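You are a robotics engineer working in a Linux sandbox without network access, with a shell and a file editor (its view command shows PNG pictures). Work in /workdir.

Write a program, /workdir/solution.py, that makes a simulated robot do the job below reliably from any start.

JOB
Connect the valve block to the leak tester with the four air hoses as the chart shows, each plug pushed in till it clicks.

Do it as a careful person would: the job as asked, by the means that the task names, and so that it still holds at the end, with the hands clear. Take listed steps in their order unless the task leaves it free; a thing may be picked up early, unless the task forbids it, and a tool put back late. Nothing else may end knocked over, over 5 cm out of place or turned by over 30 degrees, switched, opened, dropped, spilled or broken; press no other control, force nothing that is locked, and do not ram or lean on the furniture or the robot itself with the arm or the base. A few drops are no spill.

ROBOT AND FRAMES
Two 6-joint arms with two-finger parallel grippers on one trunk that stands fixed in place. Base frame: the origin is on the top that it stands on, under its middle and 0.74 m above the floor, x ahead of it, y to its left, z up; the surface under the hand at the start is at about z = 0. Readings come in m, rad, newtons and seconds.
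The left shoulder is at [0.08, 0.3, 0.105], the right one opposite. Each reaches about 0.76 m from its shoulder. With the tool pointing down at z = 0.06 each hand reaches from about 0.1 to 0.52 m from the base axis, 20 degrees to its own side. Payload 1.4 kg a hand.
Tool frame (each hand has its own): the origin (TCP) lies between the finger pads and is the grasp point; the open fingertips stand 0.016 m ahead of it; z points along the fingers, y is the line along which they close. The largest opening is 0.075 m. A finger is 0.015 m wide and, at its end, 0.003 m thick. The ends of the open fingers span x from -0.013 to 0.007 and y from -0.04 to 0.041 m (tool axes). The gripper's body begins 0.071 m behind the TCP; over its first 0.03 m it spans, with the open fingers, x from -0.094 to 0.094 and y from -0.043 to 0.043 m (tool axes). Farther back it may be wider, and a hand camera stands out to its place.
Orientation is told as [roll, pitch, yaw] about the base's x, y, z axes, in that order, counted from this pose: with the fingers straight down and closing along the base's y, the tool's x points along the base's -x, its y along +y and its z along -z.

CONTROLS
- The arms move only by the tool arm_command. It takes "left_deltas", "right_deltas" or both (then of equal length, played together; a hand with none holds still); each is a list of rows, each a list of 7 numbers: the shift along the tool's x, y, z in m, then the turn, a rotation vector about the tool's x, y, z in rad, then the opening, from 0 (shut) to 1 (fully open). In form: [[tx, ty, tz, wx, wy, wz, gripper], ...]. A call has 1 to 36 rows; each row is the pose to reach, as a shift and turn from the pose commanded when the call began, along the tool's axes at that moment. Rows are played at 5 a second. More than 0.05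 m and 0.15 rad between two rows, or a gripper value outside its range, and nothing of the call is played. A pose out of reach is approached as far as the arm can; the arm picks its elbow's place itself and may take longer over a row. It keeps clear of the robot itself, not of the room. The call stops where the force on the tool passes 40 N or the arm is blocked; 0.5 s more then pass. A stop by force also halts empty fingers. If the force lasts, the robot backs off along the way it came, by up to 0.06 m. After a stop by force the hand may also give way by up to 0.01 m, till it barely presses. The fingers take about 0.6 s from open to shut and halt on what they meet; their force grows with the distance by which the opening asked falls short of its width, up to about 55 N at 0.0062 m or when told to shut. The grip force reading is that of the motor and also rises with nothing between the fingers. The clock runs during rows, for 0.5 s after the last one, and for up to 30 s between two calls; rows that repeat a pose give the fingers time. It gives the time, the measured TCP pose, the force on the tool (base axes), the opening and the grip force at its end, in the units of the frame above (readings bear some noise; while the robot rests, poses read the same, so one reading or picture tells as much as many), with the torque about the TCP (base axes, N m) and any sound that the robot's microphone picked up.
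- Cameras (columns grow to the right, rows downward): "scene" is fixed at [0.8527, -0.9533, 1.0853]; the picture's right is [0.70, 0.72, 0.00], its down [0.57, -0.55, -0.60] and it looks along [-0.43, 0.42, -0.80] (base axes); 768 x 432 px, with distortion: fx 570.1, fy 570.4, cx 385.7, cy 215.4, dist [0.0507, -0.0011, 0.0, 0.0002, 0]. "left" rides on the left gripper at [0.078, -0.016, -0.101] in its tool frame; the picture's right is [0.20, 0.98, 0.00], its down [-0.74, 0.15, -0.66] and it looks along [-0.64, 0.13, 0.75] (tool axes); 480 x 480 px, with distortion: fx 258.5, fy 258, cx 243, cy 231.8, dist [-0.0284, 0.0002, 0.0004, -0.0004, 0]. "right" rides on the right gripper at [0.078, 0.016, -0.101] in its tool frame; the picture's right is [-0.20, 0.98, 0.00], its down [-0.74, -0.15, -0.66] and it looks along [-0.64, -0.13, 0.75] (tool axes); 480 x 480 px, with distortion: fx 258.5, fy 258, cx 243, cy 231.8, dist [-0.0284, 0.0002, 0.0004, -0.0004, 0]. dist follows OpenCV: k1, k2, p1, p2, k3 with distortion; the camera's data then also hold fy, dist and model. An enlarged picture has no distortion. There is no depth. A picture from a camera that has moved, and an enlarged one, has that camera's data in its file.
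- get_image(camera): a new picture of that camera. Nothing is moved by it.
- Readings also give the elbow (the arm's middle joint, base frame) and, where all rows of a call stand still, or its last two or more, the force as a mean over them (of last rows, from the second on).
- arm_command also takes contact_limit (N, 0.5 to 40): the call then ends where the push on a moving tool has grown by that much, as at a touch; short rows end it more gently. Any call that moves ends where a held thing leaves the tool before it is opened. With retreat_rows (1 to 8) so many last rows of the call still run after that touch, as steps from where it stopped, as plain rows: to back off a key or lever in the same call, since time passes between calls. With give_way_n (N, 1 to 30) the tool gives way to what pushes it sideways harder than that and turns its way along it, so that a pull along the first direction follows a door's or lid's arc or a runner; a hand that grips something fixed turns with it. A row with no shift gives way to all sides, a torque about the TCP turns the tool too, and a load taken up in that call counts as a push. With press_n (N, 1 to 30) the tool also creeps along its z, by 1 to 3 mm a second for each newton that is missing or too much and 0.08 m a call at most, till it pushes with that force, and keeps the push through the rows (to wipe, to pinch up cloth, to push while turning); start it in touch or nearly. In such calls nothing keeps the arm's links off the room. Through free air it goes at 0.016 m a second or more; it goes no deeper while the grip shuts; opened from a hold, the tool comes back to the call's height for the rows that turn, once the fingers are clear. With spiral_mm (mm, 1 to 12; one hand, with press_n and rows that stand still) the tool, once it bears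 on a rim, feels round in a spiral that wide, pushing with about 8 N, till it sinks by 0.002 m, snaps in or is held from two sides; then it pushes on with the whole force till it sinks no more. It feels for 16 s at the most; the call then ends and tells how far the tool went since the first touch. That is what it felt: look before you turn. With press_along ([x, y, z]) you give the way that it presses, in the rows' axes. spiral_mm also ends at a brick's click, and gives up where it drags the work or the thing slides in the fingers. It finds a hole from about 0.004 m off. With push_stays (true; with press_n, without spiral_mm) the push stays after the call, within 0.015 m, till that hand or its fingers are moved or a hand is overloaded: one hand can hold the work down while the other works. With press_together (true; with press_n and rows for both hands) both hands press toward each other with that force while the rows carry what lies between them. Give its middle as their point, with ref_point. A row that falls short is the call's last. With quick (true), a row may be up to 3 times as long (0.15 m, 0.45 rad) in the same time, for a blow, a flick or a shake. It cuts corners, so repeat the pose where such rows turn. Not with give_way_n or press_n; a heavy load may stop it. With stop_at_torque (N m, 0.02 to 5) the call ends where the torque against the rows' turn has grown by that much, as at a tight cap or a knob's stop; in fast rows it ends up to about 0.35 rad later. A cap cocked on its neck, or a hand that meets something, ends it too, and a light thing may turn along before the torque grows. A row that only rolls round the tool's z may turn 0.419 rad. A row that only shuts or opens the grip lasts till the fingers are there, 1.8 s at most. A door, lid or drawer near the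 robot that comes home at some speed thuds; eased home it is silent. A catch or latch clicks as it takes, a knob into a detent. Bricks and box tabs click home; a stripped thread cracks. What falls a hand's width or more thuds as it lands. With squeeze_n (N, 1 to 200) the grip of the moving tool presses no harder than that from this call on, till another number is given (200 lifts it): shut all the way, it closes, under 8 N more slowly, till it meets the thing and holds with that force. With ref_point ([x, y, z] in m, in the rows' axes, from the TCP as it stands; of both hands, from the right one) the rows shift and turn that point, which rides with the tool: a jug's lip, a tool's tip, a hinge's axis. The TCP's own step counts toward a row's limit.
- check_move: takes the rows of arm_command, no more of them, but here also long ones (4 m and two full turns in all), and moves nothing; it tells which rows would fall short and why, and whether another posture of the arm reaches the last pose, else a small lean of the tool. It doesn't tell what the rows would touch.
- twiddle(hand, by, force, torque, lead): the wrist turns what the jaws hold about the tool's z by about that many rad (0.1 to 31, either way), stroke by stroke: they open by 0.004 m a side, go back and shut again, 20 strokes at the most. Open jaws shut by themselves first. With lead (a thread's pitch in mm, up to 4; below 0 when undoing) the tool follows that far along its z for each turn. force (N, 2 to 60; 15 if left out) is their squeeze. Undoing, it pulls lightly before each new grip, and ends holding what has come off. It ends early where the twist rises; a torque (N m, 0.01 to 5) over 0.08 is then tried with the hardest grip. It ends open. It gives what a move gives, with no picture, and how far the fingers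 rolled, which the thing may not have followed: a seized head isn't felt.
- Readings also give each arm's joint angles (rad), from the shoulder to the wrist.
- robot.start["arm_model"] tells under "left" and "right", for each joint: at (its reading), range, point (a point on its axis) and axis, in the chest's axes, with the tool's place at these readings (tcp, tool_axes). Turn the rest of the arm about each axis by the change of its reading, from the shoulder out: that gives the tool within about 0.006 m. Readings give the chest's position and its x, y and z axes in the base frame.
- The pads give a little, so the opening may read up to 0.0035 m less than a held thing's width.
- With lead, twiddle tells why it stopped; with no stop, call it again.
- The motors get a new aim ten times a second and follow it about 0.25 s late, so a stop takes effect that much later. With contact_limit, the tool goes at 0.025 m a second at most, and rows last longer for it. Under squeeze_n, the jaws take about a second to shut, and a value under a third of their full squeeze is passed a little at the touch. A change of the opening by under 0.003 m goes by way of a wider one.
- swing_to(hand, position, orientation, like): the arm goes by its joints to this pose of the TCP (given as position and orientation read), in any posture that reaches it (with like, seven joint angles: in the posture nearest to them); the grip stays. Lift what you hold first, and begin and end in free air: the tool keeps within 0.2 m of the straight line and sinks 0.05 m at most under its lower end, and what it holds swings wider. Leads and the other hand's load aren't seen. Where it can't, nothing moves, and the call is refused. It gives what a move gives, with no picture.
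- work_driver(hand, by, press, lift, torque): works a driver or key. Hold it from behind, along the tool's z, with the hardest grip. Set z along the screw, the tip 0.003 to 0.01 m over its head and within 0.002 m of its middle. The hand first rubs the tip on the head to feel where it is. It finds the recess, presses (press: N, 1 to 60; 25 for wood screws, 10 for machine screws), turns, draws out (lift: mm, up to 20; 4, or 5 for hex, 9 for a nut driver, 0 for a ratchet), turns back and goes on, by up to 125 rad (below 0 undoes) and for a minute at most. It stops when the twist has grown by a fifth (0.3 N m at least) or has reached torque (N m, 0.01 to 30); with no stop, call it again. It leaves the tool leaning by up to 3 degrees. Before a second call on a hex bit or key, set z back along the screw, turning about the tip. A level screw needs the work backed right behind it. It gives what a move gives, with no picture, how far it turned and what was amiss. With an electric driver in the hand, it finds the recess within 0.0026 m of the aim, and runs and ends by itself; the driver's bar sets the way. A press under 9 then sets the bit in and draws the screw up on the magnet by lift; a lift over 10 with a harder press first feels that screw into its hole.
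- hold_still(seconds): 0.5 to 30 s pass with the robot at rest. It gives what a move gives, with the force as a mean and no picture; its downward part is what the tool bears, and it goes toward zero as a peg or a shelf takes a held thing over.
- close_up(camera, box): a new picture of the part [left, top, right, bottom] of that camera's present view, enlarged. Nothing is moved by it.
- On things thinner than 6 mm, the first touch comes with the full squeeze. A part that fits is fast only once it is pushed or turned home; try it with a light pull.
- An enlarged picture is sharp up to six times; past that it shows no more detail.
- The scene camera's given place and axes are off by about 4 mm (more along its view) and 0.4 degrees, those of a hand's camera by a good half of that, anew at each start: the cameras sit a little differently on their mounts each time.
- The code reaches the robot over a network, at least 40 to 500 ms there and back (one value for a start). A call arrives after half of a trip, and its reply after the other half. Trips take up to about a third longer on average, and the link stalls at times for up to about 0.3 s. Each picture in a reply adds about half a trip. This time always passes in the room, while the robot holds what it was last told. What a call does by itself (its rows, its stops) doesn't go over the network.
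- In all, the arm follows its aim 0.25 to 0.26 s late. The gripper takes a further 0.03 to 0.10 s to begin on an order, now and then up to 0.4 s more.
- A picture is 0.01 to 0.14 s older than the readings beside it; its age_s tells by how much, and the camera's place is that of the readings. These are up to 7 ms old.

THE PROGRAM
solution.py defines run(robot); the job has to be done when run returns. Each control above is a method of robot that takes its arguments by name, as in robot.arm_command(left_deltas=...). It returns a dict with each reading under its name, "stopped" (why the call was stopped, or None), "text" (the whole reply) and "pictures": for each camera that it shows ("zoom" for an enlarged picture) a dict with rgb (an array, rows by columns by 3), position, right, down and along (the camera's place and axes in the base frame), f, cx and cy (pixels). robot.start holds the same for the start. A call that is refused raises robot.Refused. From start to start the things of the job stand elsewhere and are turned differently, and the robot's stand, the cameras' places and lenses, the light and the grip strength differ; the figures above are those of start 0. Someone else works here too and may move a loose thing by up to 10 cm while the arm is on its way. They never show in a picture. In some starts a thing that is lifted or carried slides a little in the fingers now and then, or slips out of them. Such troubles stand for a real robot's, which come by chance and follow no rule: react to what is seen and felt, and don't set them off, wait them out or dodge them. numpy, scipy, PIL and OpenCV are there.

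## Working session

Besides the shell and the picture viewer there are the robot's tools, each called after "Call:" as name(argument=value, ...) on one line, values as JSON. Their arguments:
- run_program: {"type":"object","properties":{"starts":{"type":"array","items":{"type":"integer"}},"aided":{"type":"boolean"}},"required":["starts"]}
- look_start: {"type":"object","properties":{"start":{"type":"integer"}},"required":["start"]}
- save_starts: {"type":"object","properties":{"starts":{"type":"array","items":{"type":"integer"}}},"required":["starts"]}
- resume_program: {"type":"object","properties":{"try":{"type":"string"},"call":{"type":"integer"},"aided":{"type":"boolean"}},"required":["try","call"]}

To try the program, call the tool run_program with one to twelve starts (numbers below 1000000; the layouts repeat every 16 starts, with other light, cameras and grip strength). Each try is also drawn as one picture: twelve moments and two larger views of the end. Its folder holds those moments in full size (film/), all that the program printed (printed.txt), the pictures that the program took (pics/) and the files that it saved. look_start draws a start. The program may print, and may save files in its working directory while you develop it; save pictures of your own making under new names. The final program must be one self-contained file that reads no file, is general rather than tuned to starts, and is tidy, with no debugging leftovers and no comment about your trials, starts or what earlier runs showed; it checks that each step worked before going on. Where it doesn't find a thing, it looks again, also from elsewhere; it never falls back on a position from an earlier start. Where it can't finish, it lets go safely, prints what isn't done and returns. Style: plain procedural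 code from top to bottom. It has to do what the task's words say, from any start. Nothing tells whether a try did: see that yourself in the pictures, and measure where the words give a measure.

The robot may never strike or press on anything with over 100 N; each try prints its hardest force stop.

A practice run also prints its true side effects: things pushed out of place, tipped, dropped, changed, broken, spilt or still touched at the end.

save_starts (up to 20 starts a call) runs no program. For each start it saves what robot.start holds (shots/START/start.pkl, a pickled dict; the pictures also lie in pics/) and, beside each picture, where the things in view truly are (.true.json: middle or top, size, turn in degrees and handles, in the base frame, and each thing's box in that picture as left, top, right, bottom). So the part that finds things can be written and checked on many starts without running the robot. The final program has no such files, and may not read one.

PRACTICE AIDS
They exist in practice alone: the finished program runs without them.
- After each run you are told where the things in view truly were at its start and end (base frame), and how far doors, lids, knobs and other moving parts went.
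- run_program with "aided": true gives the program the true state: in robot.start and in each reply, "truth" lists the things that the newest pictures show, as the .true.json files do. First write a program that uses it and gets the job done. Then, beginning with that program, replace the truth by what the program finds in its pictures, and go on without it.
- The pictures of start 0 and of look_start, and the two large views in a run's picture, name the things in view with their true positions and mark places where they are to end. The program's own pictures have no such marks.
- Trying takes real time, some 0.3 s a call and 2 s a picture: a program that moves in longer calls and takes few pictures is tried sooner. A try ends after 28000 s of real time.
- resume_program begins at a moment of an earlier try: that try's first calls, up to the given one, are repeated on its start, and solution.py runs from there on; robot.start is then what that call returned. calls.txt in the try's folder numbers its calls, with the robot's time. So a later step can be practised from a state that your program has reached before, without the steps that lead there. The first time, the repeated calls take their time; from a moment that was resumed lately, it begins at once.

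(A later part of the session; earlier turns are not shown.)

```bash
cd /workdir/dev && cat p3_vision.py; cat dbg.py x.py x1.py ed.py
```

```text
# ---------------------------------------------------------------- pictures

def look(bot, camera, box=None):
    """A new picture, with the camera's place corrected as far as its error is known."""
    if box is None:
        reply = call(bot, "get_image", camera=camera)
    else:
        reply = call(bot, "close_up", camera=camera, box=[float(edge) for edge in box])
    pic = next(iter(reply["pictures"].values()))
    position, axes = camera_pose(pic)
    if camera in HANDS:
        tool = chained((position, axes), bot["mount"][camera])
        note_pose(bot, camera, tool)
        position, axes = chained(bot["pose"][camera], relative((position, axes), tool))
    else:
        position = position + bot["scene shift"]
    bot["picture"] = dict(pic, position=position, right=axes[:, 0], down=axes[:, 1], along=axes[:, 2])
    return bot["picture"]


def zoom_on(bot, camera, pic, points):
    """An enlarged picture of that part of pic which shows the points."""
    pixels, size = project(pic, points), np.array(pic["rgb"].shape[1::-1])
    span = np.clip(np.ptp(pixels, axis=0), size / 6, size)
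    low = np.clip((pixels.min(0) + pixels.max(0) - span) / 2, 0, size - span)
    return look(bot, camera, [*low, *(low + span)])


def box_corners(low, high):
    return np.array(list(itertools.product(*zip(low, high))))


def project(pic, points):
    local = (np.asarray(points, float) - pic["position"]) @ camera_axes(pic)
    xy = local[..., :2] / np.maximum(local[..., 2:], 1e-4)
    if "dist" in pic:
        k1, k2, p1, p2 = pic["dist"][:4]
        x, y = xy[..., 0], xy[..., 1]
        r2 = np.minimum(x * x + y * y, 4)
        radial = 1 + k1 * r2 + k2 * r2 * r2
        xy = np.stack([x * radial + 2 * p1 * x * y + p2 * (r2 + 2 * x * x),
                       y * radial + p1 * (r2 + 2 * y * y) + 2 * p2 * x * y], -1)
    return xy * [pic["f"], pic.get("fy", pic["f"])] + [pic["cx"], pic["cy"]]


def at_height(pic, pixels, height):
    """Where the rays through the pixels meet a level plane."""
    xy = (np.asarray(pixels, float) - [pic["cx"], pic["cy"]]) / [pic["f"], pic.get("fy", pic["f"])]
    if "dist" in pic:
        xy = xy / (1 + pic["dist"][0] * np.sum(xy * xy, -1, keepdims=True))
    rays = np.concatenate([xy, np.ones_like(xy[..., :1])], -1) @ camera_axes(pic).T
    return pic["position"] + rays * (height - pic["position"][2]) / np.minimum(rays[..., 2:], -1e-3)


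def sample(image, pixels):
    """The image's values at an array of pixels of any shape."""
    flat = np.asarray(pixels, np.float32).reshape(1, -1, 2)
    parts = [cv2.remap(image, flat[:, k:k + 30000], None, cv2.INTER_LINEAR, borderMode=cv2.BORDER_REPLICATE)
             for k in range(0, flat.shape[1], 30000)]
    return np.hstack(parts).reshape(np.shape(pixels)[:-1] + image.shape[2:])


def in_view(pic, pixels, margin=2):
    height, width = pic["rgb"].shape[:2]
    return np.all((pixels > margin) & (pixels < np.array([width, height]) - 1 - margin), axis=-1)


def behind_box(eye, points, low, high):
    """Which of the points a box hides from the eye."""
    rays = points - eye + 1e-9
    bounds = (low - eye) / rays, (high - eye) / rays
    enters, leaves = np.minimum(*bounds).max(-1), np.maximum(*bounds).min(-1)
    return (enters < leaves) & (leaves > 0) & (enters < 1)


def edge_samples(segments, step):
    """Points and tangents along line segments."""
    points, tangents = [], []
    for a, b in segments:
        count = max(1, int(np.linalg.norm(b - a) / step))
        points += [a + (b - a) * (k + 0.5) / count for k in range(count)]
        tangents += [unit(b - a)] * count
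    return np.array(points), np.array(tangents)


def edge_normals(pic, points, tangents):
    pixels = project(pic, points)
    along = project(pic, points + 1e-4 * tangents) - pixels
    along /= np.linalg.norm(along, axis=-1, keepdims=True)
    return pixels, np.stack([-along[..., 1], along[..., 0]], -1)


def fit_edges(pic, image, edges, pose, reaches, firmness):
    """Move a pose till its model edges lie on the picture's. Returns the pose and the share of edges that do.

    In a grey image the edges must be brighter to their right; in a colour image any step counts.
    firmness holds the turns about the pose's own axes near where they began.
    """
    origin, axes = pose
    for reach in reaches:
        points = placed((origin, axes), edges[0])
        pixels, normals = edge_normals(pic, points, edges[1] @ axes.T)
        seen = in_view(pic, pixels, reach + 2)
        if seen.sum() < 30:
            return pose, 0.0
        points, pixels, normals = points[seen], pixels[seen], normals[seen]
        offsets = np.arange(-reach - 1, reach + 1.1, 0.5)
        profile = sample(image, pixels[:, None] + offsets[None, :, None] * normals[:, None])
        slope, offsets = profile[:, 2:] - profile[:, :-2], offsets[1:-1]
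        slope = slope if slope.ndim == 2 else np.linalg.norm(slope, axis=-1)
        best = np.argmax(slope * (1 - 0.3 * (offsets / reach) ** 2), axis=1)
        peak = slope[np.arange(len(best)), best]
        crest = np.maximum(slope - 0.6 * peak[:, None], 0) * (np.abs(offsets - offsets[best, None]) <= 2)
        found = crest @ offsets / (crest.sum(1) + 1e-9)
        clear = (peak > 0.35 * np.median(peak)) & (np.abs(offsets[best]) < reach)
        middle = points.mean(0)
        moves = [np.broadcast_to(axis, points.shape) for axis in np.eye(3)]
        moves += [np.cross(axis, points - middle) for axis in axes.T]
        J = np.array([np.sum((project(pic, points + 1e-5 * move) - pixels) * normals, 1) / 1e-5 for move in moves]
                     + [np.ones(len(points))]).T      # the last unknown: by how much blur shifts all edges
        prior = np.diag([1e3, 1e3, 1e3, *firmness, 1 if image.ndim == 2 else 1e6])
        turned = np.r_[0, 0, 0, turn_of(pose[1].T @ axes), 0]
        weight = clear * 1.0
        for _ in range(5):
            step = np.linalg.solve((J.T * weight) @ J + prior, (J.T * weight) @ found - prior @ turned)
            miss = found - J @ step
            weight = clear / (1 + (miss / (0.2 * reach)) ** 2)
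        spin = turn(axes @ step[3:6])
        origin, axes = middle + step[:3] + spin @ (origin - middle), spin @ axes
    return (origin, axes), np.mean(clear & (np.abs(miss) < 0.35 * reaches[-1]))


# ---------------------------------------------------------------- the labels on the units

LABEL_HEIGHT = 0.037   # of the strip on top of a unit, over its ports


def label_outlines(name, shift=0.0):
    """Outlines of the strip and its print, in the unit's frame: from the middle of its ports, x out of its face."""
    return [np.c_[np.reshape(outline, (-1, 2)) * 1e-5 + [0, shift], np.full(len(outline) // 2, LABEL_HEIGHT)]
            for outline in LABELS[name]]


def outline_edges(outlines, step):
    return edge_samples([pair for outline in outlines for pair in zip(outline, np.roll(outline, -1, 0))], step)


def draw_outlines(outlines, cell, x_range, y_range):
    """A strip as it reads, in cells of that size: rows along the unit's x, columns along its y."""
    corner = np.array([y_range[0], x_range[0]])
    size = np.round(np.array([x_range[1] - x_range[0], y_range[1] - y_range[0]]) / cell).astype(int)
    fine = np.zeros(size * 4, np.uint8)
    cv2.fillPoly(fine, [np.round(((outline[:, 1::-1] - corner) * 4 / cell - 0.5) * 16).astype(np.int32)
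                        for outline in outlines], 255, shift=4)
    return cv2.resize(fine, None, fx=0.25, fy=0.25, interpolation=cv2.INTER_AREA).astype(np.float32)


def search_label(pic, outlines, pose, y_range, cell, spread, yaws, rises):
    """Rough poses near pose, best first, at which that stretch of the label matches the picture."""
    grey = pic["rgb"].astype(np.float32).mean(2)
    x_range = (-0.023 - 6 * cell, -0.005 + 6 * cell)
    template = cv2.GaussianBlur(draw_outlines(outlines, cell, x_range, y_range), (0, 0), 1.5)
    y, x = np.meshgrid(np.arange(y_range[0] - spread, y_range[1] + spread, cell) + cell / 2,
                       np.arange(x_range[0] - spread, x_range[1] + spread, cell) + cell / 2)
    grid = np.stack([x, y, np.full_like(x, LABEL_HEIGHT)], -1)
    pivot = np.array([np.mean(x_range), np.mean(y_range), LABEL_HEIGHT])
    matches = []
    for rise, yaw in itertools.product(rises, yaws):
        axes = pose[1] @ turn(UP * yaw)
        origin = placed(pose, pivot) - axes @ pivot + UP * rise
        view = cv2.GaussianBlur(sample(grey, project(pic, placed((origin, axes), grid))), (0, 0), 1.5)
        scores = cv2.matchTemplate(view, template, cv2.TM_CCOEFF_NORMED)
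        for _ in range(2):
            _, score, _, (column, row) = cv2.minMaxLoc(scores)
            matches.append((score, (origin + axes @ [row * cell - spread, column * cell - spread, 0], axes)))
            cv2.circle(scores, (column, row), int(0.015 / cell), -1, -1)
    return [match[1] for match in sorted(matches, key=lambda match: -match[0])]


def fit_label(pic, outlines, pose, boxes=()):
    """fit_edges for a label, leaving out what the boxes hide and what is seen at a grazing angle."""
    points, tangents = outline_edges(outlines, 0.0006)
    eye = relative(camera_pose(pic), pose)[0]
    steepness = (eye[2] - LABEL_HEIGHT) / np.linalg.norm(points - eye, axis=1)
    shown = steepness > min(0.35, 0.6 * steepness.max())
    for low, high in boxes:
        shown &= ~behind_box(eye, points, np.array(low), np.array(high))
    sharp = cv2.GaussianBlur(pic["rgb"].astype(np.float32).mean(2), (0, 0), 0.7)
    return fit_edges(pic, sharp, (points[shown], tangents[shown]), pose, (8, 6, 4, 3, 2, 2), (20, 20, 20))


def find_label(pic, name, pose, near):
    """Pose of a unit as a hand camera's data make it appear, or None. It is expected at pose, the hand at near."""
    outlines, boxes = label_outlines(name), UNIT_BOXES[name][1:]
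    centre = np.clip(((0.6 * near + 0.4 * pic["position"] - pose[0]) @ pose[1])[1], -0.06, 0.06)
    fits = [fit_label(pic, outlines, pose, boxes)]
    for tilt in (0, 0.1, -0.1):
        if max(share for _, share in fits) < 0.88:
            guesses = search_label(pic, outlines, (pose[0], pose[1] @ turn(AHEAD * tilt)),
                                   (max(-0.1, centre - 0.06), min(0.1, centre + 0.06)), 0.0005, 0.04,
                                   np.arange(-0.15, 0.16, 0.05), np.arange(-0.018, 0.02, 0.006))
            fits += [fit_label(pic, outlines, guess, boxes) for guess in guesses[:3]]
    found, share = max(fits, key=lambda fit: fit[1])
    return found if share > 0.8 else None


# ---------------------------------------------------------------- plugs

PLUG_FLATS = 0.01475    # across its eight-sided body, between the middles of the bevels
PLUG_BODY = 0.0256
PLUG_TIP = 0.015
TIP_RADIUS = 0.0031


def plug_corners():
    """Corners of the body's front face. A plug's frame lies in that face, x along the tip, z down."""
    angles = np.pi / 8 + np.arange(8) * np.pi / 4
    return PLUG_FLATS / 2 / np.cos(np.pi / 8) * np.stack([0 * angles, np.sin(angles), -np.cos(angles)], -1)


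def plug_edges(eye):
    """The edges of a gripped plug that show from eye, given in the plug's frame."""
    corners, side = plug_corners(), unit(np.cross(eye, AHEAD))
    facing = [unit(corners[k - 1] + corners[k]) @ unit(eye - corners[k]) > 0.1 for k in range(8)]
    segments = [(s * side * TIP_RADIUS + AHEAD * 0.002, s * side * TIP_RADIUS + AHEAD * 0.011) for s in (-1, 1)]
    for k in range(8):
        a, b = 0.9 * corners[k - 1] + 0.1 * corners[k], 0.1 * corners[k - 1] + 0.9 * corners[k]
        if (a + b) @ eye > 0 or abs((a + b) @ side) / 2 > TIP_RADIUS + 0.001:
            segments.append((a, b))
        if facing[k]:
            segments.append((a - AHEAD * PLUG_BODY, b - AHEAD * PLUG_BODY))
        sides_seen = int(facing[k]) + int(facing[(k + 1) % 8])
        if sides_seen:
            segments.append((corners[k] - AHEAD * 0.001, corners[k] - AHEAD * (0.012 if sides_seen == 2 else 0.005)))
    return edge_samples(segments, 0.0008)


def find_held_plug(pic, tool, pitch):
    """Pose of the gripped plug in the tool's frame, and the share of its edges seen; pitch is the expected one."""
    image = np.sqrt(pic["rgb"].astype(np.float32) + 4)
    soft, sharp = cv2.GaussianBlur(image, (0, 0), 2.5), cv2.GaussianBlur(image, (0, 0), 1.2)
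    places = placed(tool, np.mgrid[0.004:0.026:7e-4, -0.003:0.0031:1e-3, 0.001:0.0181:7e-4].reshape(3, -1).T)
    guesses = []
    for tilt, spin in itertools.product(pitch + np.arange(-0.3, 0.31, 0.1), (-0.26, 0, 0.26)):
        axes = tool[1] @ turn([0, tilt, 0]) @ turn([spin, 0, 0])
        edges = plug_edges((pic["position"] - placed(tool, [0.015, 0, 0.008])) @ axes)
        points = places[:, None] + edges[0][::3] @ axes.T
        pixels, normals = project(pic, points), edge_normals(pic, points[len(points) // 2], edges[1][::3] @ axes.T)[1]
        steps = np.linalg.norm(sample(soft, pixels + 2 * normals) - sample(soft, pixels - 2 * normals), axis=-1)
        score = np.minimum(steps, 1.5).mean(1)
        guesses.append((score.max(), edges, (places[score.argmax()], axes)))
    guesses.sort(key=lambda guess: -guess[0])
    fits = [fit_edges(pic, sharp, edges, pose, (8, 6, 4, 4), (300, 300, 1e4)) for _, edges, pose in guesses[:6]]
    pose, share = max(fits, key=lambda fit: fit[1])
    return relative(pose, tool), share


COLOURS = {"red": (2, 0.6), "yellow": (46, 0.6), "green": (138, 0.42), "blue": (220, 0.53)}   # hue, saturation
PLUG_HEIGHT = 0.0075    # of its axis, as it lies on the bench


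def colour_maps(pic):
    """For each hose colour, how much of it each pixel shows (0 to 1)."""
    rgb = cv2.GaussianBlur(pic["rgb"].astype(np.float32), (0, 0), 0.6)
    some = rgb[::4, ::4].reshape(-1, 3)
    greys = some[(np.ptp(some, axis=1) < 0.3 * some.max(1)) & (some.max(1) > 35)]
    if len(greys):
        white = np.median(greys, axis=0)
        rgb *= white.mean() / white
    chroma = (rgb @ np.array([1, -0.5 + 0.866j, -0.5 - 0.866j])) / (rgb.max(2) + 12)
    maps = {}
    for colour, (hue, saturation) in COLOURS.items():
        turned = chroma * np.exp(-1j * np.radians(hue)) / saturation
        off_hue = np.maximum(np.abs(turned.imag) - 0.15 * turned.real, 0)
        maps[colour] = np.clip(1.15 * (turned.real - 2 * off_hue) - 0.1, 0, 1).astype(np.float32)
    return maps


def pixels_per_metre(pic, points):
    return pic["f"] / np.maximum((points - pic["position"]) @ pic["along"], 0.02)


def plug_outlines(pic, centre, heading):
    """Outlines in the picture of the body and of the first bit of hose, for a plug whose body lies at centre."""
    ahead, side = level(heading), level(heading + np.pi / 2)
    angles = np.linspace(0, 2 * np.pi, 12, endpoint=False)[:, None]
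    ring = side * np.cos(angles) + UP * np.sin(angles)
    body = [centre + ahead * s * PLUG_BODY / 2 + ring * 0.0079 for s in (-1, 1)]
    hose = [centre - ahead * 0.023 + ring * 0.003, centre - ahead * 0.04 + ring * 0.003 - UP * 0.002]
    return [project(pic, np.vstack(part)) for part in (body, hose)]


def match_plug(pic, image, centre, headings, fineness):
    """The best match (score, centre, heading) of a lying plug within a centimetre of centre."""
    middle, zoom = project(pic, centre), fineness / pixels_per_metre(pic, centre)
    half, slack = int(0.04 * fineness), int(0.011 * fineness)
    offsets = np.arange(-half - slack, half + slack + 1) / zoom
    patch = sample(image, middle + np.stack(np.meshgrid(offsets, offsets), -1))
    best = (-1, centre, headings[0])
    for heading in headings:
        template = np.zeros((2 * half + 1, 2 * half + 1), np.uint8)
        body, hose = [cv2.convexHull(np.round(((outline - middle) * zoom + half) * 16).astype(np.int32))
                      for outline in plug_outlines(pic, centre, heading)]
        cv2.fillConvexPoly(template, hose, 180, shift=4)
        cv2.fillConvexPoly(template, body, 255, shift=4)
        template = cv2.GaussianBlur(template.astype(np.float32), (0, 0), 0.0005 * fineness)
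        _, score, _, place = cv2.minMaxLoc(cv2.matchTemplate(patch, template, cv2.TM_CCOEFF_NORMED))
        if score > best[0]:
            best = (score, at_height(pic, middle + (np.array(place) - slack) / zoom, centre[2]), heading)
    return best


def find_plugs(pic, image, places):
    """The plugs that lie at any of the places, best first: (score, centre of the body, heading of the tip)."""
    if not len(places):
        return []
    pixels = project(pic, places)
    circle = np.array([level(angle)[:2] for angle in np.arange(8) * np.pi / 4])
    rings = pixels[:, None] + circle * 0.005 * pixels_per_metre(pic, places)[:, None, None]
    thick = np.sort(sample(image, rings), axis=1)[:, 1:4].mean(1)
    plugs = []
    for _ in range(8):
        best = np.argmax(thick)
        if thick[best] < 0.45:
            break
        plug = match_plug(pic, image, places[best], np.radians(np.arange(0, 360, 15)), 1000)
        plug = match_plug(pic, image, plug[1], plug[2] + np.radians(np.arange(-16, 17, 2)), 2500)
        if plug[0] > 0.6 and all(np.linalg.norm(plug[1] - other[1]) > 0.013 for other in plugs):
            plugs.append(plug)
        thick[np.linalg.norm(pixels - pixels[best], axis=1) < 0.016 * pixels_per_metre(pic, places[best])] = 0
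    return sorted(plugs, key=lambda plug: -plug[0])


def bench_grid(low, high, height, step):
    x, y = np.meshgrid(np.arange(low[0], high[0], step), np.arange(low[1], high[1], step))
    return np.stack([x, y, np.full_like(x, height)], -1)




import builtins, pickle, time, traceback
LOG=open('log.txt','w'); T0=time.time()
def log(*a): builtins.print(*a,file=LOG,flush=True)
def mm(v): return (np.asarray(v)*1000).round(1).tolist()
def deg(R): return np.degrees(turn_of(R)).round(1).tolist()
NSNAP=[0]; TRUTH={}; NCALL=[0]; STEPS=[0]; MAXSTEPS=99
_call=call; LAST={}; _look=look
def look(bot,camera,box=None):
    p=_look(bot,camera,box); NSNAP[0]+=1; name='%03d_%s%s'%(NSNAP[0],camera[0],'' if box is None else 'z'); q=dict(p); q.pop('rgb')
    pickle.dump(dict(pic=q,read={k:v for k,v in bot['reading'].items() if k not in('pictures','arm_model','truth')},truth=LAST['r'].get('truth'),mount=bot['mount'],shift=np.zeros(3),row=bot['row'],chart=bot['chart'],done=dict(bot['done']),at={h:bot['arm'][h]['at'] for h in HANDS}),open(name+'.pkl','wb'))
    cv2.imwrite(name+'.png',p['rgb'][:,:,::-1]); log('    #%d pic'%NCALL[0],name,'')
    if any('snap' not in e and 'heard' in e for e in LAST['extra']): log('!! ',LAST['extra'])
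    return p
def call(bot,control,**a):
    t=time.time(); r=_call(bot,control,**a); NCALL[0]+=1
    if r.get('truth'): TRUTH['now']=r['truth']
    extra=[l[:230] for l in r['text'].split('\n') if not l.startswith(('left_','right_','chest','clock','right joints','left joints','stops so far'))]
    if control in('get_image','close_up'): LAST.update(r=r,extra=extra)
    else:
        h=a.get('hand') or ('left' if 'left_deltas' in a else 'right')
        log('    #%d t=%.1f (%.0fs) %s %s n=%d'%(NCALL[0],r['clock'],time.time()-t,control[:5],h[0],len(a.get(h+'_deltas',[]))),mm(bot['pose'][h][0]),'F',r[h+'_force'],'op',r[h+'_opening'],extra or '')
        if any('snap' not in e and not e.startswith('hardest press') for e in extra): log('!! ',extra)
    return r
_nudge=nudge
def nudge(bot,hand,position,R,*a,**k):
    q0=bot['q'][hand]; ok=_nudge(bot,hand,position,R,*a,**k); p,A=bot['pose'][hand]; q=inverse(bot['arm'][hand],p,A)
    log('      nudge miss',mm(p-position),deg(A@R.T),'dq',((q-q0)*1000).round().astype(int).tolist(),'trail',((bot['aim'][hand]-q)*1000).round().astype(int).tolist(),'q',q.round(2).tolist())
    return ok
def true_near(p):
    T=[t for t in TRUTH.get('now',[]) if t['name'].endswith('hose plug')]
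    t=min(T,key=lambda t:np.linalg.norm(np.array(t['centre'])-p),default=None)
    return ('true',t['name'][0],mm(t['centre']),t['tilt']) if t else ''
def watch(name,show,indent='  '):
    f=globals()[name]
    def g(*a,**k):
        r=f(*a,**k)
        try: log(indent+name,*show(r,*a))
        except Exception: log(indent+name,'?',traceback.format_exc()[-200:])
        return r
    globals()[name]=g
def thing_s(t): return t and '%s %s %d deg %.2f b%.2f'%(t['colour'],mm(t['centre'][:2]),np.degrees(t['heading']),t.get('score',0),t['behind'])
def pose_s(R): return 'R(h,p,r)=%s'%np.degrees(Rotation.from_matrix(R@TOOL_DOWN).as_euler('ZXY'))[[0,2,1]].__add__([180,0,0]).round().tolist()
watch('locate_units',lambda r,bot:[r,bot['row'] and mm(bot['row'][0]),bot['row'] and deg(bot['row'][1]),mm(bot['scene shift'])],'')
watch('calibrate',lambda r,bot,h:[h,((UPRIGHT-bot['arm'][h]['at'])*1000).round().tolist()],'')
watch('learn_wiring',lambda r,bot:[r,bot['chart'] and mm(bot['chart'][0])],'')
watch('survey',lambda r,bot,c:[c]+['%s(%d,%d,%d,%.2f)'%(k[0],*(1000*p['centre'][:2]),np.degrees(p['heading']),p['score']) for k,v in bot['plugs'].items() for p in v]+['%s<%s'%(k[0],''.join(c[0] for c in v)) for k,v in bot['across'].items() if v],'')
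_plan=plan_step
def plan_step(*a):
    r=_plan(*a)
    if r: log('plan_step',*PS(r))
    return r
PS=(lambda r,*a:[r and (r[:2],r[2]['hand'],'cost %.2f op %.3f'%(r[2]['cost'],r[2]['opening']),thing_s(r[2]['thing']),pose_s(r[2]['pose'][1]),'-> roll %d'%np.degrees(r[3]) if r[1]=='plug in' else '-> %s %s'%(mm(r[3][-1][0]),pose_s(r[3][-1][1])))])
watch('sight',lambda r,bot,h,t,rad:[thing_s(r),true_near(t['centre'])])
watch('grip_on_bench',lambda r,bot,h,p,*a:[r,bot['reading'][h+'_opening'],'dz',mm(bot['pose'][h][0]-p),'F',bot['reading'][h+'_force']])
watch('find_held_plug',lambda r,*a:[mm(r[0][0]),deg(r[0][1]),'share %.2f'%r[1]],'    ')
watch('gripped_plug',lambda r,*a:[r and 'tip %s pitch %.1f ahead %.1f'%(mm(r[0]),np.degrees(r[1]),r[2]*1000)])
watch('sight_port',lambda r,bot,t:[r,mm(tip_place(bot,t)),'unit',mm(t['unit'][0]),deg(t['unit'][1]),'roll %d'%np.degrees(t['roll']),true_near(bot['pose'][t['hand']][0])])
watch('find_label',lambda r,*a:['%.2f n%d'%(max(SH),len(SH)),SH.clear() or ''],'    ')
SH=[]
_fl=fit_label
def fit_label(*a):
    r=_fl(*a)
    if len(a)>3: SH.append(r[1])
    return r
watch('bear',lambda r,bot,t,p,f:[f,mm(r),bot['reading'][t['hand']+'_force'],'clicks',bot['clicks']])
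for n in('take','line_up','push_home','plug_in','put_back','lay_down'): watch(n,lambda r,*a:[r],' ')
watch('check_ports',lambda r,bot:[len(bot['done'])],'')
watch('travel',lambda r,*a:[r],'    ')
watch('do_step',lambda r,bot,*a:[not bot['failed'],'t=%.0f real=%.0f call=%d'%(bot['reading']['clock'],time.time()-T0,NCALL[0])],'')
BOT=[]; _mb=make_bot
def make_bot(r):
    BOT.append(_mb(r)); return BOT[0]
_next=next_step
def next_step(*a):
    STEPS[0]+=1
    return _next(*a) if STEPS[0]<=MAXSTEPS else None
_run=run
def run(robot):
    try:
        _run(robot); survey(BOT[0],'scene'); log('final')
    except Exception: log(traceback.format_exc()); builtins.print('crashed')
MAXSTEPS=30
def run(robot):
  try:
    bot=resumed(robot); park_both(bot); wiring=WIRING
    jobs=[job for job in wiring if job[:2] not in bot["done"]]
    while jobs and len(bot["tries"])<NSTEPS:
        step=next_step(bot,jobs)
        if step is None: break
        park_both(bot); do_step(bot,*step); check_ports(bot)
        jobs=[job for job in wiring if job[:2] not in bot["done"]]
    survey(bot,'scene'); log('final')
  except Exception: log(traceback.format_exc())
NSTEPS=4
def sub(f,*pairs):
    s=open(f).read()
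    for a,b in pairs:
        assert s.count(a)==1,(f,a,s.count(a)); s=s.replace(a,b)
    open(f,'w').write(s)
def cut(f,a,b,new):
    s=open(f).read(); i=s.index(a); j=s.index(b,i) if b else len(s); open(f,'w').write(s[:i]+new+s[j:])
```

```bash
cd /workdir/dev && cat st.sh step.sh mkres.py; ls ../runs | tail -75 | tr '\n' ' '; ./st.sh $(ls ../runs | grep -E '_start(26|42|58|74)$') 2>&1 | cut -c1-200 | tail -70
```

```text
#!/bin/bash
# one line a step
python3 - "$@" <<'P'
import sys,re
for run in sys.argv[1:]:
    print('==',run); cur=None; n=0; DASH=[0]
    for l in open('/workdir/runs/%s/log.txt'%run):
        l=l.rstrip().replace("'","")
        if l.startswith('plan_step'):
            m=re.match(r'plan_step \(\(\((\w+), (\d), (\w+)\), ([\w ]+)\), (\w+), cost (\S+) op \S+ \w+ \[(\S+), (\S+)\] (\S+) deg (\S+) b(\S+), R\(h,p,r\)=\[(\S+), (\S+), (\S+)\], (.*)',l)
            if not m: print("-",end="") if not DASH[0] else None; DASH[0]=1; continue
            g=m.groups(); n+=1; DASH[0]=0; lay=re.findall(r'-?[\d.]+',g[14].replace('->',''))
            cur=['%2d %s%d %s %s %s c%s (%.0f,%.0f,%s) b%s [%.0f %.0f %.0f]>%s'%(n,g[0][0],int(g[1])+1,g[2][0],g[3].split()[-1],g[4][0],g[5],float(g[6]),float(g[7]),g[8],g[10][2:],float(g[11]),float(g[12]),float(g[13]),','.join('%.0f'%float(x) for k,x in enumerate(lay) if k!=2))]
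        elif l.startswith('do_step'): print(' '.join(cur),'OK' if 'True' in l else 'FAIL',l.split()[2],l.split()[4][4:])
        elif cur is not None:
            if l.startswith('  sight None'): cur.append('nosight')
            elif l.startswith('  grip_on_bench'): cur.append('g' if 'True' in l else 'g!'+l.split()[2])
            elif l.startswith('  gripped_plug None'): cur.append('noplug')
            elif l.startswith('  sight_port False'): cur.append('nolabel')
            elif l.startswith(' line_up False'): cur.append('L!')
            elif l.startswith(' push_home'): cur.append('P' if 'True' in l else 'P!')
            elif l.startswith('    travel False'): cur.append('travel!')
            elif l.startswith('!!') and not re.fullmatch(r'!! +\[(heard: snap, )?stops so far: \d+, the hardest at \d+ N\]',l): cur.append('{'+l[5:45]+'}')
            elif l.startswith('Traceback'): print('CRASH')
P
#!/bin/bash
# step.sh run n [level]: the log of one step, compact
python3 - "$@" <<'P'
import sys,re
run,N=sys.argv[1],int(sys.argv[2]); lev=int(sys.argv[3]) if len(sys.argv)>3 else 0
n=0; pic=''; out=[]
for l in open('/workdir/runs/%s/log.txt'%run):
    l=l.rstrip().replace("'","").replace(', ',',')
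    if l.startswith('plan_step (('): n+=1
    if n!=N or l.startswith(('survey','plan_step None')) or re.fullmatch(r'!! +\[(heard: snap,)?stops so far.*N\]',l): continue
    l=re.sub(r'\[stops so far: \d+,the hardest at \d+ N\]','',l)
    m=re.match(r'\s+#(\d+) pic (\S+)',l)
    if m: pic=m.group(2); continue
    if l.startswith('    '):
        if lev>=2 or (lev==1 and ('find_held' in l or '#' in l)): print(l[:170])
        continue
    if l.startswith('  sight_port'):
        m=re.match(r'  sight_port (\w+) (\S+) unit (\S+) (\S+) roll (\S+) \(true,(\w),\[(\S+)\],(\S+)\)',l)
        if m: l='  %s%s %s u%s T%s %s'%(pic[:3],'' if m.group(1)=='True' else '?',m.group(2),m.group(4),m.group(7).replace('.0',''),m.group(8))
    elif l.startswith(('  sight ','  gripped')): l='  '+pic+l[1:]
    elif l.startswith('  bear'):
        p=l.split(); print('      ^bear',p[1],'F',p[3],'c',p[5]) if lev else None; continue
    print(l[:170])
    if l.startswith('do_step'): break
P
# mkres.py run call : writes res.py, which rebuilds the program's knowledge for resume_program
import sys,re,pickle,numpy as np
run,N=sys.argv[1],int(sys.argv[2]); start=run.split('start')[1]
s=pickle.load(open('../shots/%s/start.pkl'%start,'rb'))
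name=None
for l in open('../runs/%s/log.txt'%run):
    m=re.match(r'\s+#(\d+) pic (\S+) ',l)
    if m and int(m.group(1))>N and name is None: name=m.group(2)
    if l.startswith('locate_units'): shift=eval(re.findall(r'\[[^\]]*\]',l)[-1])
d=pickle.load(open('../runs/%s/%s.pkl'%(run,name),'rb'))
def lit(v):
    if isinstance(v,np.ndarray): return 'np.array(%r)'%v.tolist()
    if isinstance(v,dict): return '{'+','.join('%r:%s'%(k,lit(x)) for k,x in v.items())+'}'
    if isinstance(v,tuple): return '('+','.join(lit(x) for x in v)+',)'
    if isinstance(v,np.generic): return repr(v.item())
    return repr(v)
st={k:v for k,v in s.items() if k not in('pictures','truth','text')}
pics={c:{k:v for k,v in p.items() if k!='rgb'} for c,p in s['pictures'].items()}
open('res.py','w').write('''
ST=%s
ST['pictures']=%s
for c,p in ST['pictures'].items(): p['rgb']=np.zeros((432,768,3) if c=='scene' else (480,480,3),np.uint8)
class Resumed:
    def __init__(s,r): s.r=r; s.start=ST
    def __getattr__(s,k): return getattr(s.r,k)
def resumed(robot):
    bot=make_bot(Resumed(robot)); bot.update(row=%s,chart=%s,done=%s); bot['scene shift']=np.array(%r)/1000
    for h,a in %s.items(): bot['arm'][h]['at']=a
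    call(bot,'hold_still',seconds=0.5)
    reset_aims(bot)
    for h in HANDS: bot['opening'][h]=RELEASE_OPENING
    return bot
WIRING=[('tester',0,'red'),('tester',1,'green'),('tester',2,'blue'),('tester',3,'yellow'),('valve',0,'blue'),('valve',1,'red'),('valve',2,'yellow'),('valve',3,'green')]
'''%(lit(st),lit(pics),lit(d['row']),lit(d['chart']),lit(d['done']),shift,lit(d['at'])))
print(name,d['done'])
008_start5 009_start0 010_start16 010_start17 010_start18 010_start20 010_start21 010_start22 010_start23 010_start25 010_start26 010_start29 010_start30 010_start31 011_start0 012_start32 013_start32 013_start33 014_start32 014_start33 014_start34 014_start35 015_start32 015_start34 015_start36 015_start37 016_start36 016_start37 016_start38 016_start39 016_start42 016_start45 016_start46 016_start47 018_start37 018_start38 018_start39 018_start43 018_start45 018_start46 019_start33 019_start35 019_start40 019_start41 019_start43 019_start44 019_start46 019_start48 020_start44 020_start49 020_start50 020_start52 020_start53 020_start54 020_start55 020_start56 020_start58 020_start59 020_start61 020_start63 022_start44 023_start44 024_start44 025_start67 025_start68 025_start69 025_start70 025_start71 025_start72 025_start73 025_start74 025_start75 025_start76 025_start77 025_start79 == 010_start26
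== 016_start42
 1 v2 r in r c0.27 (470,-652,249) b00 [249 3 -10]>-12 g P OK t=74 =59
 2 v1 b in r c0.17 (338,-600,253) b00 [243 3 0]>-12 g P OK t=116 =100
 3 v3 y in r c0.06 (364,-572,249) b00 [249 3 5]>-12 g P OK t=162 =144
 4 t1 r plug l c0.72 (538,36,101) b00 [101 -25 10]>281,4,120,-25,0 g OK t=190 =163
 5 t1 r in r c0.37 (283,4,137) b00 [152 3 0]>10 g P OK t=232 =202
 6 t2 g plug l c0.04 (477,129,88) b00 [268 5 0]>285,107,160,5,0 g OK t=265 =222
 7 t3 b in l c0.05 (332,38,109) b00 [114 3 0]>-37 g P OK t=314 =265
 8 v4 g hose r c0.00 (415,-352,276) b04 [276 0 0]>474,-284,280,0,0 g OK t=344 =282
 9 v4 g in r c4.13 (480,-329,279) b00 [279 3 0]>-10 g P OK t=390 =321
10 t2 g plug l c0.00 (272,157,84) b00 [84 0 0]>284,31,140,0,0 g OK t=428 =338
11 t2 g in r c0.23 (278,57,115) b00 [126 3 0]>14 g P OK t=477 =383
12 t4 y hose l c0.53 (418,-100,137) b04 [137 -25 0]>371,-22,140,-25,0 {stopped in row 1 (left hand): the held t} g!0.0017 FAIL t=502 =397
13 t4 y plug l c0.34 (384,-88,146) b00 [146 -20 0]>321,3,160,-20,0 g OK t=531 =417
14 t4 y in l c0.10 (318,4,141) b00 [141 3 0]>-29 g P OK t=575 =460
== 020_start58
 1 v4 g in r c1.34 (339,-462,241) b00 [232 3 15]>-7 g P OK t=86 =59
 2 t2 g plug l c0.01 (462,139,97) b00 [97 0 0]>278,6,140,-0,-18 g OK t=118 =78
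 3 t2 g in r c0.06 (268,4,150) b00 [155 3 0]>14 g P OK t=168 =120
 4 t1 r hose r c1.25 (600,-125,83) b06 [84 20 10]>323,50,140,6,18 g OK t=209 =144
 5 v3 y in r c1.80 (526,-579,286) b00 [262 3 -15]>-12 g g!0.0001 FAIL t=245 =170
 6 v3 y plug r c1.19 (564,-579,298) b00 [118 -30 15]>392,-623,60,-30,0 g OK t=278 =191
 7 v2 r in r c0.67 (484,-544,279) b00 [259 3 -5]>-12 g P OK t=330 =237
 8 t1 r in r c1.63 (328,26,119) b00 [120 3 5]>10 g P OK t=384 =285
 9 v3 y in r c0.83 (469,-642,268) b00 [248 3 -10]>-12 g P OK t=435 =328
10 t4 y in l c0.88 (339,-3,117) b00 [118 3 5]>-29 g P OK t=487 =373
11 v1 b in r c0.36 (442,-582,268) b00 [253 3 0]>-12 g P OK t=538 =420
12 t3 b in l c1.47 (256,-21,133) b00 [148 3 -20]>-35 g P OK t=590 =462
== 025_start74
 1 v4 g in r c1.20 (344,-443,241) b00 [237 3 15]>-5 g P OK t=83 =60
 2 t2 g plug l c0.00 (467,159,97) b00 [97 0 0]>278,93,120,0,0 g OK t=114 =79
 3 t2 g in r c0.18 (276,100,133) b00 [128 3 5]>14 g g P OK t=175 =132
 4 t1 r haul r c1.48 (604,-293,25) b02 [186 -30 -5]>430,-80,188,-30,0 g OK t=213 =153
 5 t1 r in r c1.81 (581,-185,319) b00 [299 3 -20]>14 g P! P! P! FAIL t=337 =277
 6 v2 r in r c0.01 (286,-561,163) b00 [163 3 0]>-12 g g P OK t=391 =330
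 7 t1 r in r c2.40 (344,-442,180) b00 [175 3 20]>14 nosight FAIL t=425 =348
 8 t1 r hose r c0.00 (419,-448,165) b08 [166 0 0]>500,-173,140,0,18 {stopped in row 1 (right hand): the held } g!0.0021 FAIL t=471 =375
 9 t1 r in r c2.34 (345,-442,178) b00 [173 3 20]>14 nosight FAIL t=506 =393
10 t1 r hose r c0.90 (511,-358,166) b04 [167 -10 0]>311,7,140,-10,0 g {stopped in row 34 (right hand): the forc} OK t=620 =453
11 t1 r hose r c0.09 (418,-413,-139) b14 [221 5 0]>545,-210,140,-9,18 g!0.0025 FAIL t=666 =481
12 t1 r hose r c0.07 (419,-414,-140) b14 [219 5 0]>545,-210,140,-9,18 g!0.0021 FAIL t=712 =507
13 t1 r plug r c6.68 (349,-509,274) b00 [264 5 20]>438,-134,160,5,18 g OK t=771 =540
14 t1 r haul r c2.09 (572,-292,51) b08 [231 -20 -10]>430,-204,235,-30,0 g OK t=811 =561
15 t1 r plug r c3.94 (415,-151,96) b00 [296 -15 5]>454,-119,300,-29,-18 g OK t=848 =586
16 t1 r in r c0.01 (461,-125,94) b00 [94 3 0]>14 g {the right upper arm leant on something, } FAIL t=880 =608
17 t1 r in r c0.01 (466,-128,90) b00 [90 3 0]>14 g {the right upper arm leant on something, } {the right upper arm leant on something, } FAIL t=913 =632
18 t1 r plug r c0.01 (467,-129,90) b00 [90 0 0]>278,48,120,0,0 g OK t=947 =654
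19 t4 y haul r c0.83 (604,-268,8) b02 [189 -30 -5]>430,-56,192,-30,0 g OK t=984 =676
20 t1 r hose r c0.00 (365,-239,133) b08 [133 0 0]>341,-18,140,-14,0 nosight FAIL t=1008 =690
21 t1 r plug l c1.86 (387,-127,101) b00 [91 -25 5]>432,-112,80,-25,18 g!0.0051 FAIL t=1054 =712
22 t1 r in r c4.48 (389,-132,101) b00 [91 3 -10]>14 g {the right upper arm leant on something, } FAIL t=1090 =736
23 t1 r plug l c2.31 (392,-140,103) b00 [93 -25 10]>432,-113,100,-25,18 FAIL t=1117 =750
24 v3 y haul r c0.75 (533,-271,-12) b08 [168 -15 0]>409,-419,168,-15,0 g!0.0 FAIL t=1189 =778
25 v3 y haul r c1.83 (512,-268,-12) b10 [168 -10 0]>404,-398,168,-15,-30 g!0.0021 FAIL t=1261 =805
26 v3 y haul r c1.05 (533,-273,-9) b08 [171 -15 0]>409,-421,171,-15,0 {stopped in row 1 (right hand): the held } g!0.0019 FAIL t=1334 =836
27 v3 y haul r c2.05 (512,-268,-12) b10 [168 -10 -0]>404,-398,168,-15,-30 g OK t=1416 =871
28 t1 r hose r c0.65 (399,-338,121) b10 [121 5 0]>454,-235,100,5,0 g OK t=1451 =893
29 t1 r plug r c1.84 (392,-169,117) b00 [278 -5 10]>436,-130,280,-19,0 g OK t=1486 =917
30 t1 r in r c0.13 (440,-153,99) b00 [99 3 -5]>14 g g P OK t=1542 =970
```

```bash
cd /workdir/dev && cat t53.py; cat t50.py; cat top.py | head -40
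```

```text
from t30 import *
runs=['019_start48','020_start49','020_start50','025_start67','025_start68','025_start69','025_start70','025_start71','025_start72','025_start73','025_start74','025_start75','025_start76','025_start77','019_start46','025_start79']
ims=[]
for run in runs:
    bot=at_step(run,1); print(int(run[-2:])%16,{k[0]:round(float(v),1) for k,v in bot['peril'].items()},{k[0]:''.join(c[0] for c in v) for k,v in bot['across'].items() if v})
    im=np.full(bot['cells'].shape[:2]+(3,),255.)
    for c,col in zip(COLOURS,((0,0,255),(0,200,220),(0,160,0),(255,60,0))): m=bot['map'][c][...,None]; im=im*(1-m)+m*np.array(col)
    im=im.transpose(1,0,2).astype(np.uint8).copy(); cv2.line(im,(0,207),(560,207),(0,0,0)); cv2.rectangle(im,(170,0),(390,50),(100,100,100),1); cv2.putText(im,str(int(run[-2:])%16),(5,25),0,0.8,(0,0,0),2); ims.append(im)
cv2.imwrite('../view/a.png',cv2.resize(np.vstack([np.hstack(ims[k:k+4]) for k in range(0,16,4)]),None,fx=0.8,fy=0.8,interpolation=cv2.INTER_AREA))
from t30 import *
import subprocess
# replan every move step of the runs, with the history of that run; print old and new
for run in sys.argv[1:]:
    run,*only=run.split(':'); steps=[]; cam=None
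    for l in open('../runs/%s/log.txt'%run):
        l=l.replace("'","")
        if l.startswith('survey'): cam=l.split()[1]
        m=re.match(r'plan_step \(\(\((\w+), (\d), (\w+)\), ([\w ]+)\), (\w+), cost (\S+) op \S+ \w+ \[(\S+), (\S+)\] (\S+) deg (\S+) b(\S+), R\(h,p,r\)=\[(\S+), (\S+), (\S+)\], (.*)',l)
        if m: steps.append(dict(g=m.groups(),cam=cam,ok=None))
        if l.startswith('do_step') and steps: steps[-1]['ok']='True' in l
    tries=[];moved=None
    for n,s_ in enumerate(steps,1):
        g=s_['g']; job=(g[0],int(g[1]),g[2])
        if s_['cam']=='scene' and (str(n) in only if only else g[3]!='plug in'):
            bot=at_step(run,n); bot.update(tries=list(tries),moved=moved); t=time.time(); r=replan(bot)
            lay=[float(x) for x in re.findall(r'-?[\d.]+',g[14].replace('->',''))]
            old='%s%d %s %s %s (%s,%s,%d) b%s'%(g[0][0],int(g[1])+1,g[2][0],g[3][-4:],g[4][0],g[6][:-2],g[7][:-2],float(g[8])%360,g[10][2:])
            if len(lay)>3: old+='>(%.0f,%.0f,%.0f)'%(lay[0],lay[1],(lay[3]-180*(abs(wrap(np.radians(float(g[11])-float(g[8]))))>np.pi/2))%360)
            if r:
                th=r[2]['thing']; new='%s%d %s %s %s b%02d'%(r[0][0][0],r[0][1]+1,r[0][2][0],r[1][-4:],r[2]['hand'][0],th['behind']*100)
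                if r[0]!=job: new+=' (%.0f,%.0f,%.0f)'%(*th['centre'][:2]*1000,np.degrees(th['heading'])%360)
                if r[1]!='plug in': new+='>(%.0f,%.0f,%.0f)'%(*r[3][-1][0][:2]*1000,(pose_s(r[3][-1][1])[0]-np.degrees(r[2]['flip']))%360)
            else: new=None
            print(run[-2:],n,old,'|',new,'%.0fs'%(time.time()-t),flush=True)
        tries.append((job,g[3]))
        if s_['ok']: moved=None if g[3]=='plug in' else job
from lib import *
import re
run=sys.argv[1]; which=[int(a) for a in sys.argv[2:]]
S=[]; pics=[]
for l in open('../runs/%s/log.txt'%run):
    m=re.match(r'\s+#(\d+) pic (\S+_sz?) ',l)
    if m: pics.append(m.group(2))
    if l.startswith('plan_step (('): S.append((pics[-3:],l))
    if l.startswith('final'): S.append((pics[-3:],''))
ims=[]
X,Y=np.meshgrid(np.arange(0.27,0.72,0.0018),np.arange(-0.78,0.25,0.0018),indexing='ij'); G=np.stack([X,Y,0*X+0.005],-1)
for n,(names,l) in enumerate(S,1):
    if which and n not in which: continue
    im=None
    for nm in names:
        d=load('../runs/%s/%s'%(run,nm)); p=dict(d['pic']); p['position']=p['position']+d['shift']; uv=project(p,G); v=sample(p['rgb'],uv); m=in_view(p,uv)
        if im is None: im=v
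        im[m]=v[m]
    im=(255*(im[:,:,::-1]/np.percentile(im,97)).clip(0,1)**0.8).astype(np.uint8).copy()
    px=lambda x,y:(int((y/1000+0.78)/0.0018),int((x/1000-0.27)/0.0018))
    m=re.search(r"\(\('(\w+)', (\d), '(\w+)'\), '([\w ]+)'\), '(\w+)'.*?\[(\S+), (\S+)\] ",l)
    if m:
        a=px(float(m.group(6)),float(m.group(7))); cv2.circle(im,a,10,(255,0,255),1)
        t=re.search(r'-> \[(\S+), (\S+),',l)
        if t: cv2.arrowedLine(im,a,px(float(t.group(1)),float(t.group(2))),(255,0,255),1,tipLength=0.05)
        cv2.putText(im,'%d %s%d %s %s %s'%(n,m.group(1)[0],int(m.group(2))+1,m.group(3),m.group(4),m.group(5)),(4,244),0,0.5,(255,255,255),1)
    ims.append(im)
while len(ims)%3: ims.append(0*ims[0])
cv2.imwrite('../view/a.png',np.vstack([np.hstack(ims[k:k+3]) for k in range(0,len(ims),3)]))
```

```bash
cd /workdir/dev && python3 top.py 025_start74 1 2 3 4 5 6
```

```text
(no output)
```

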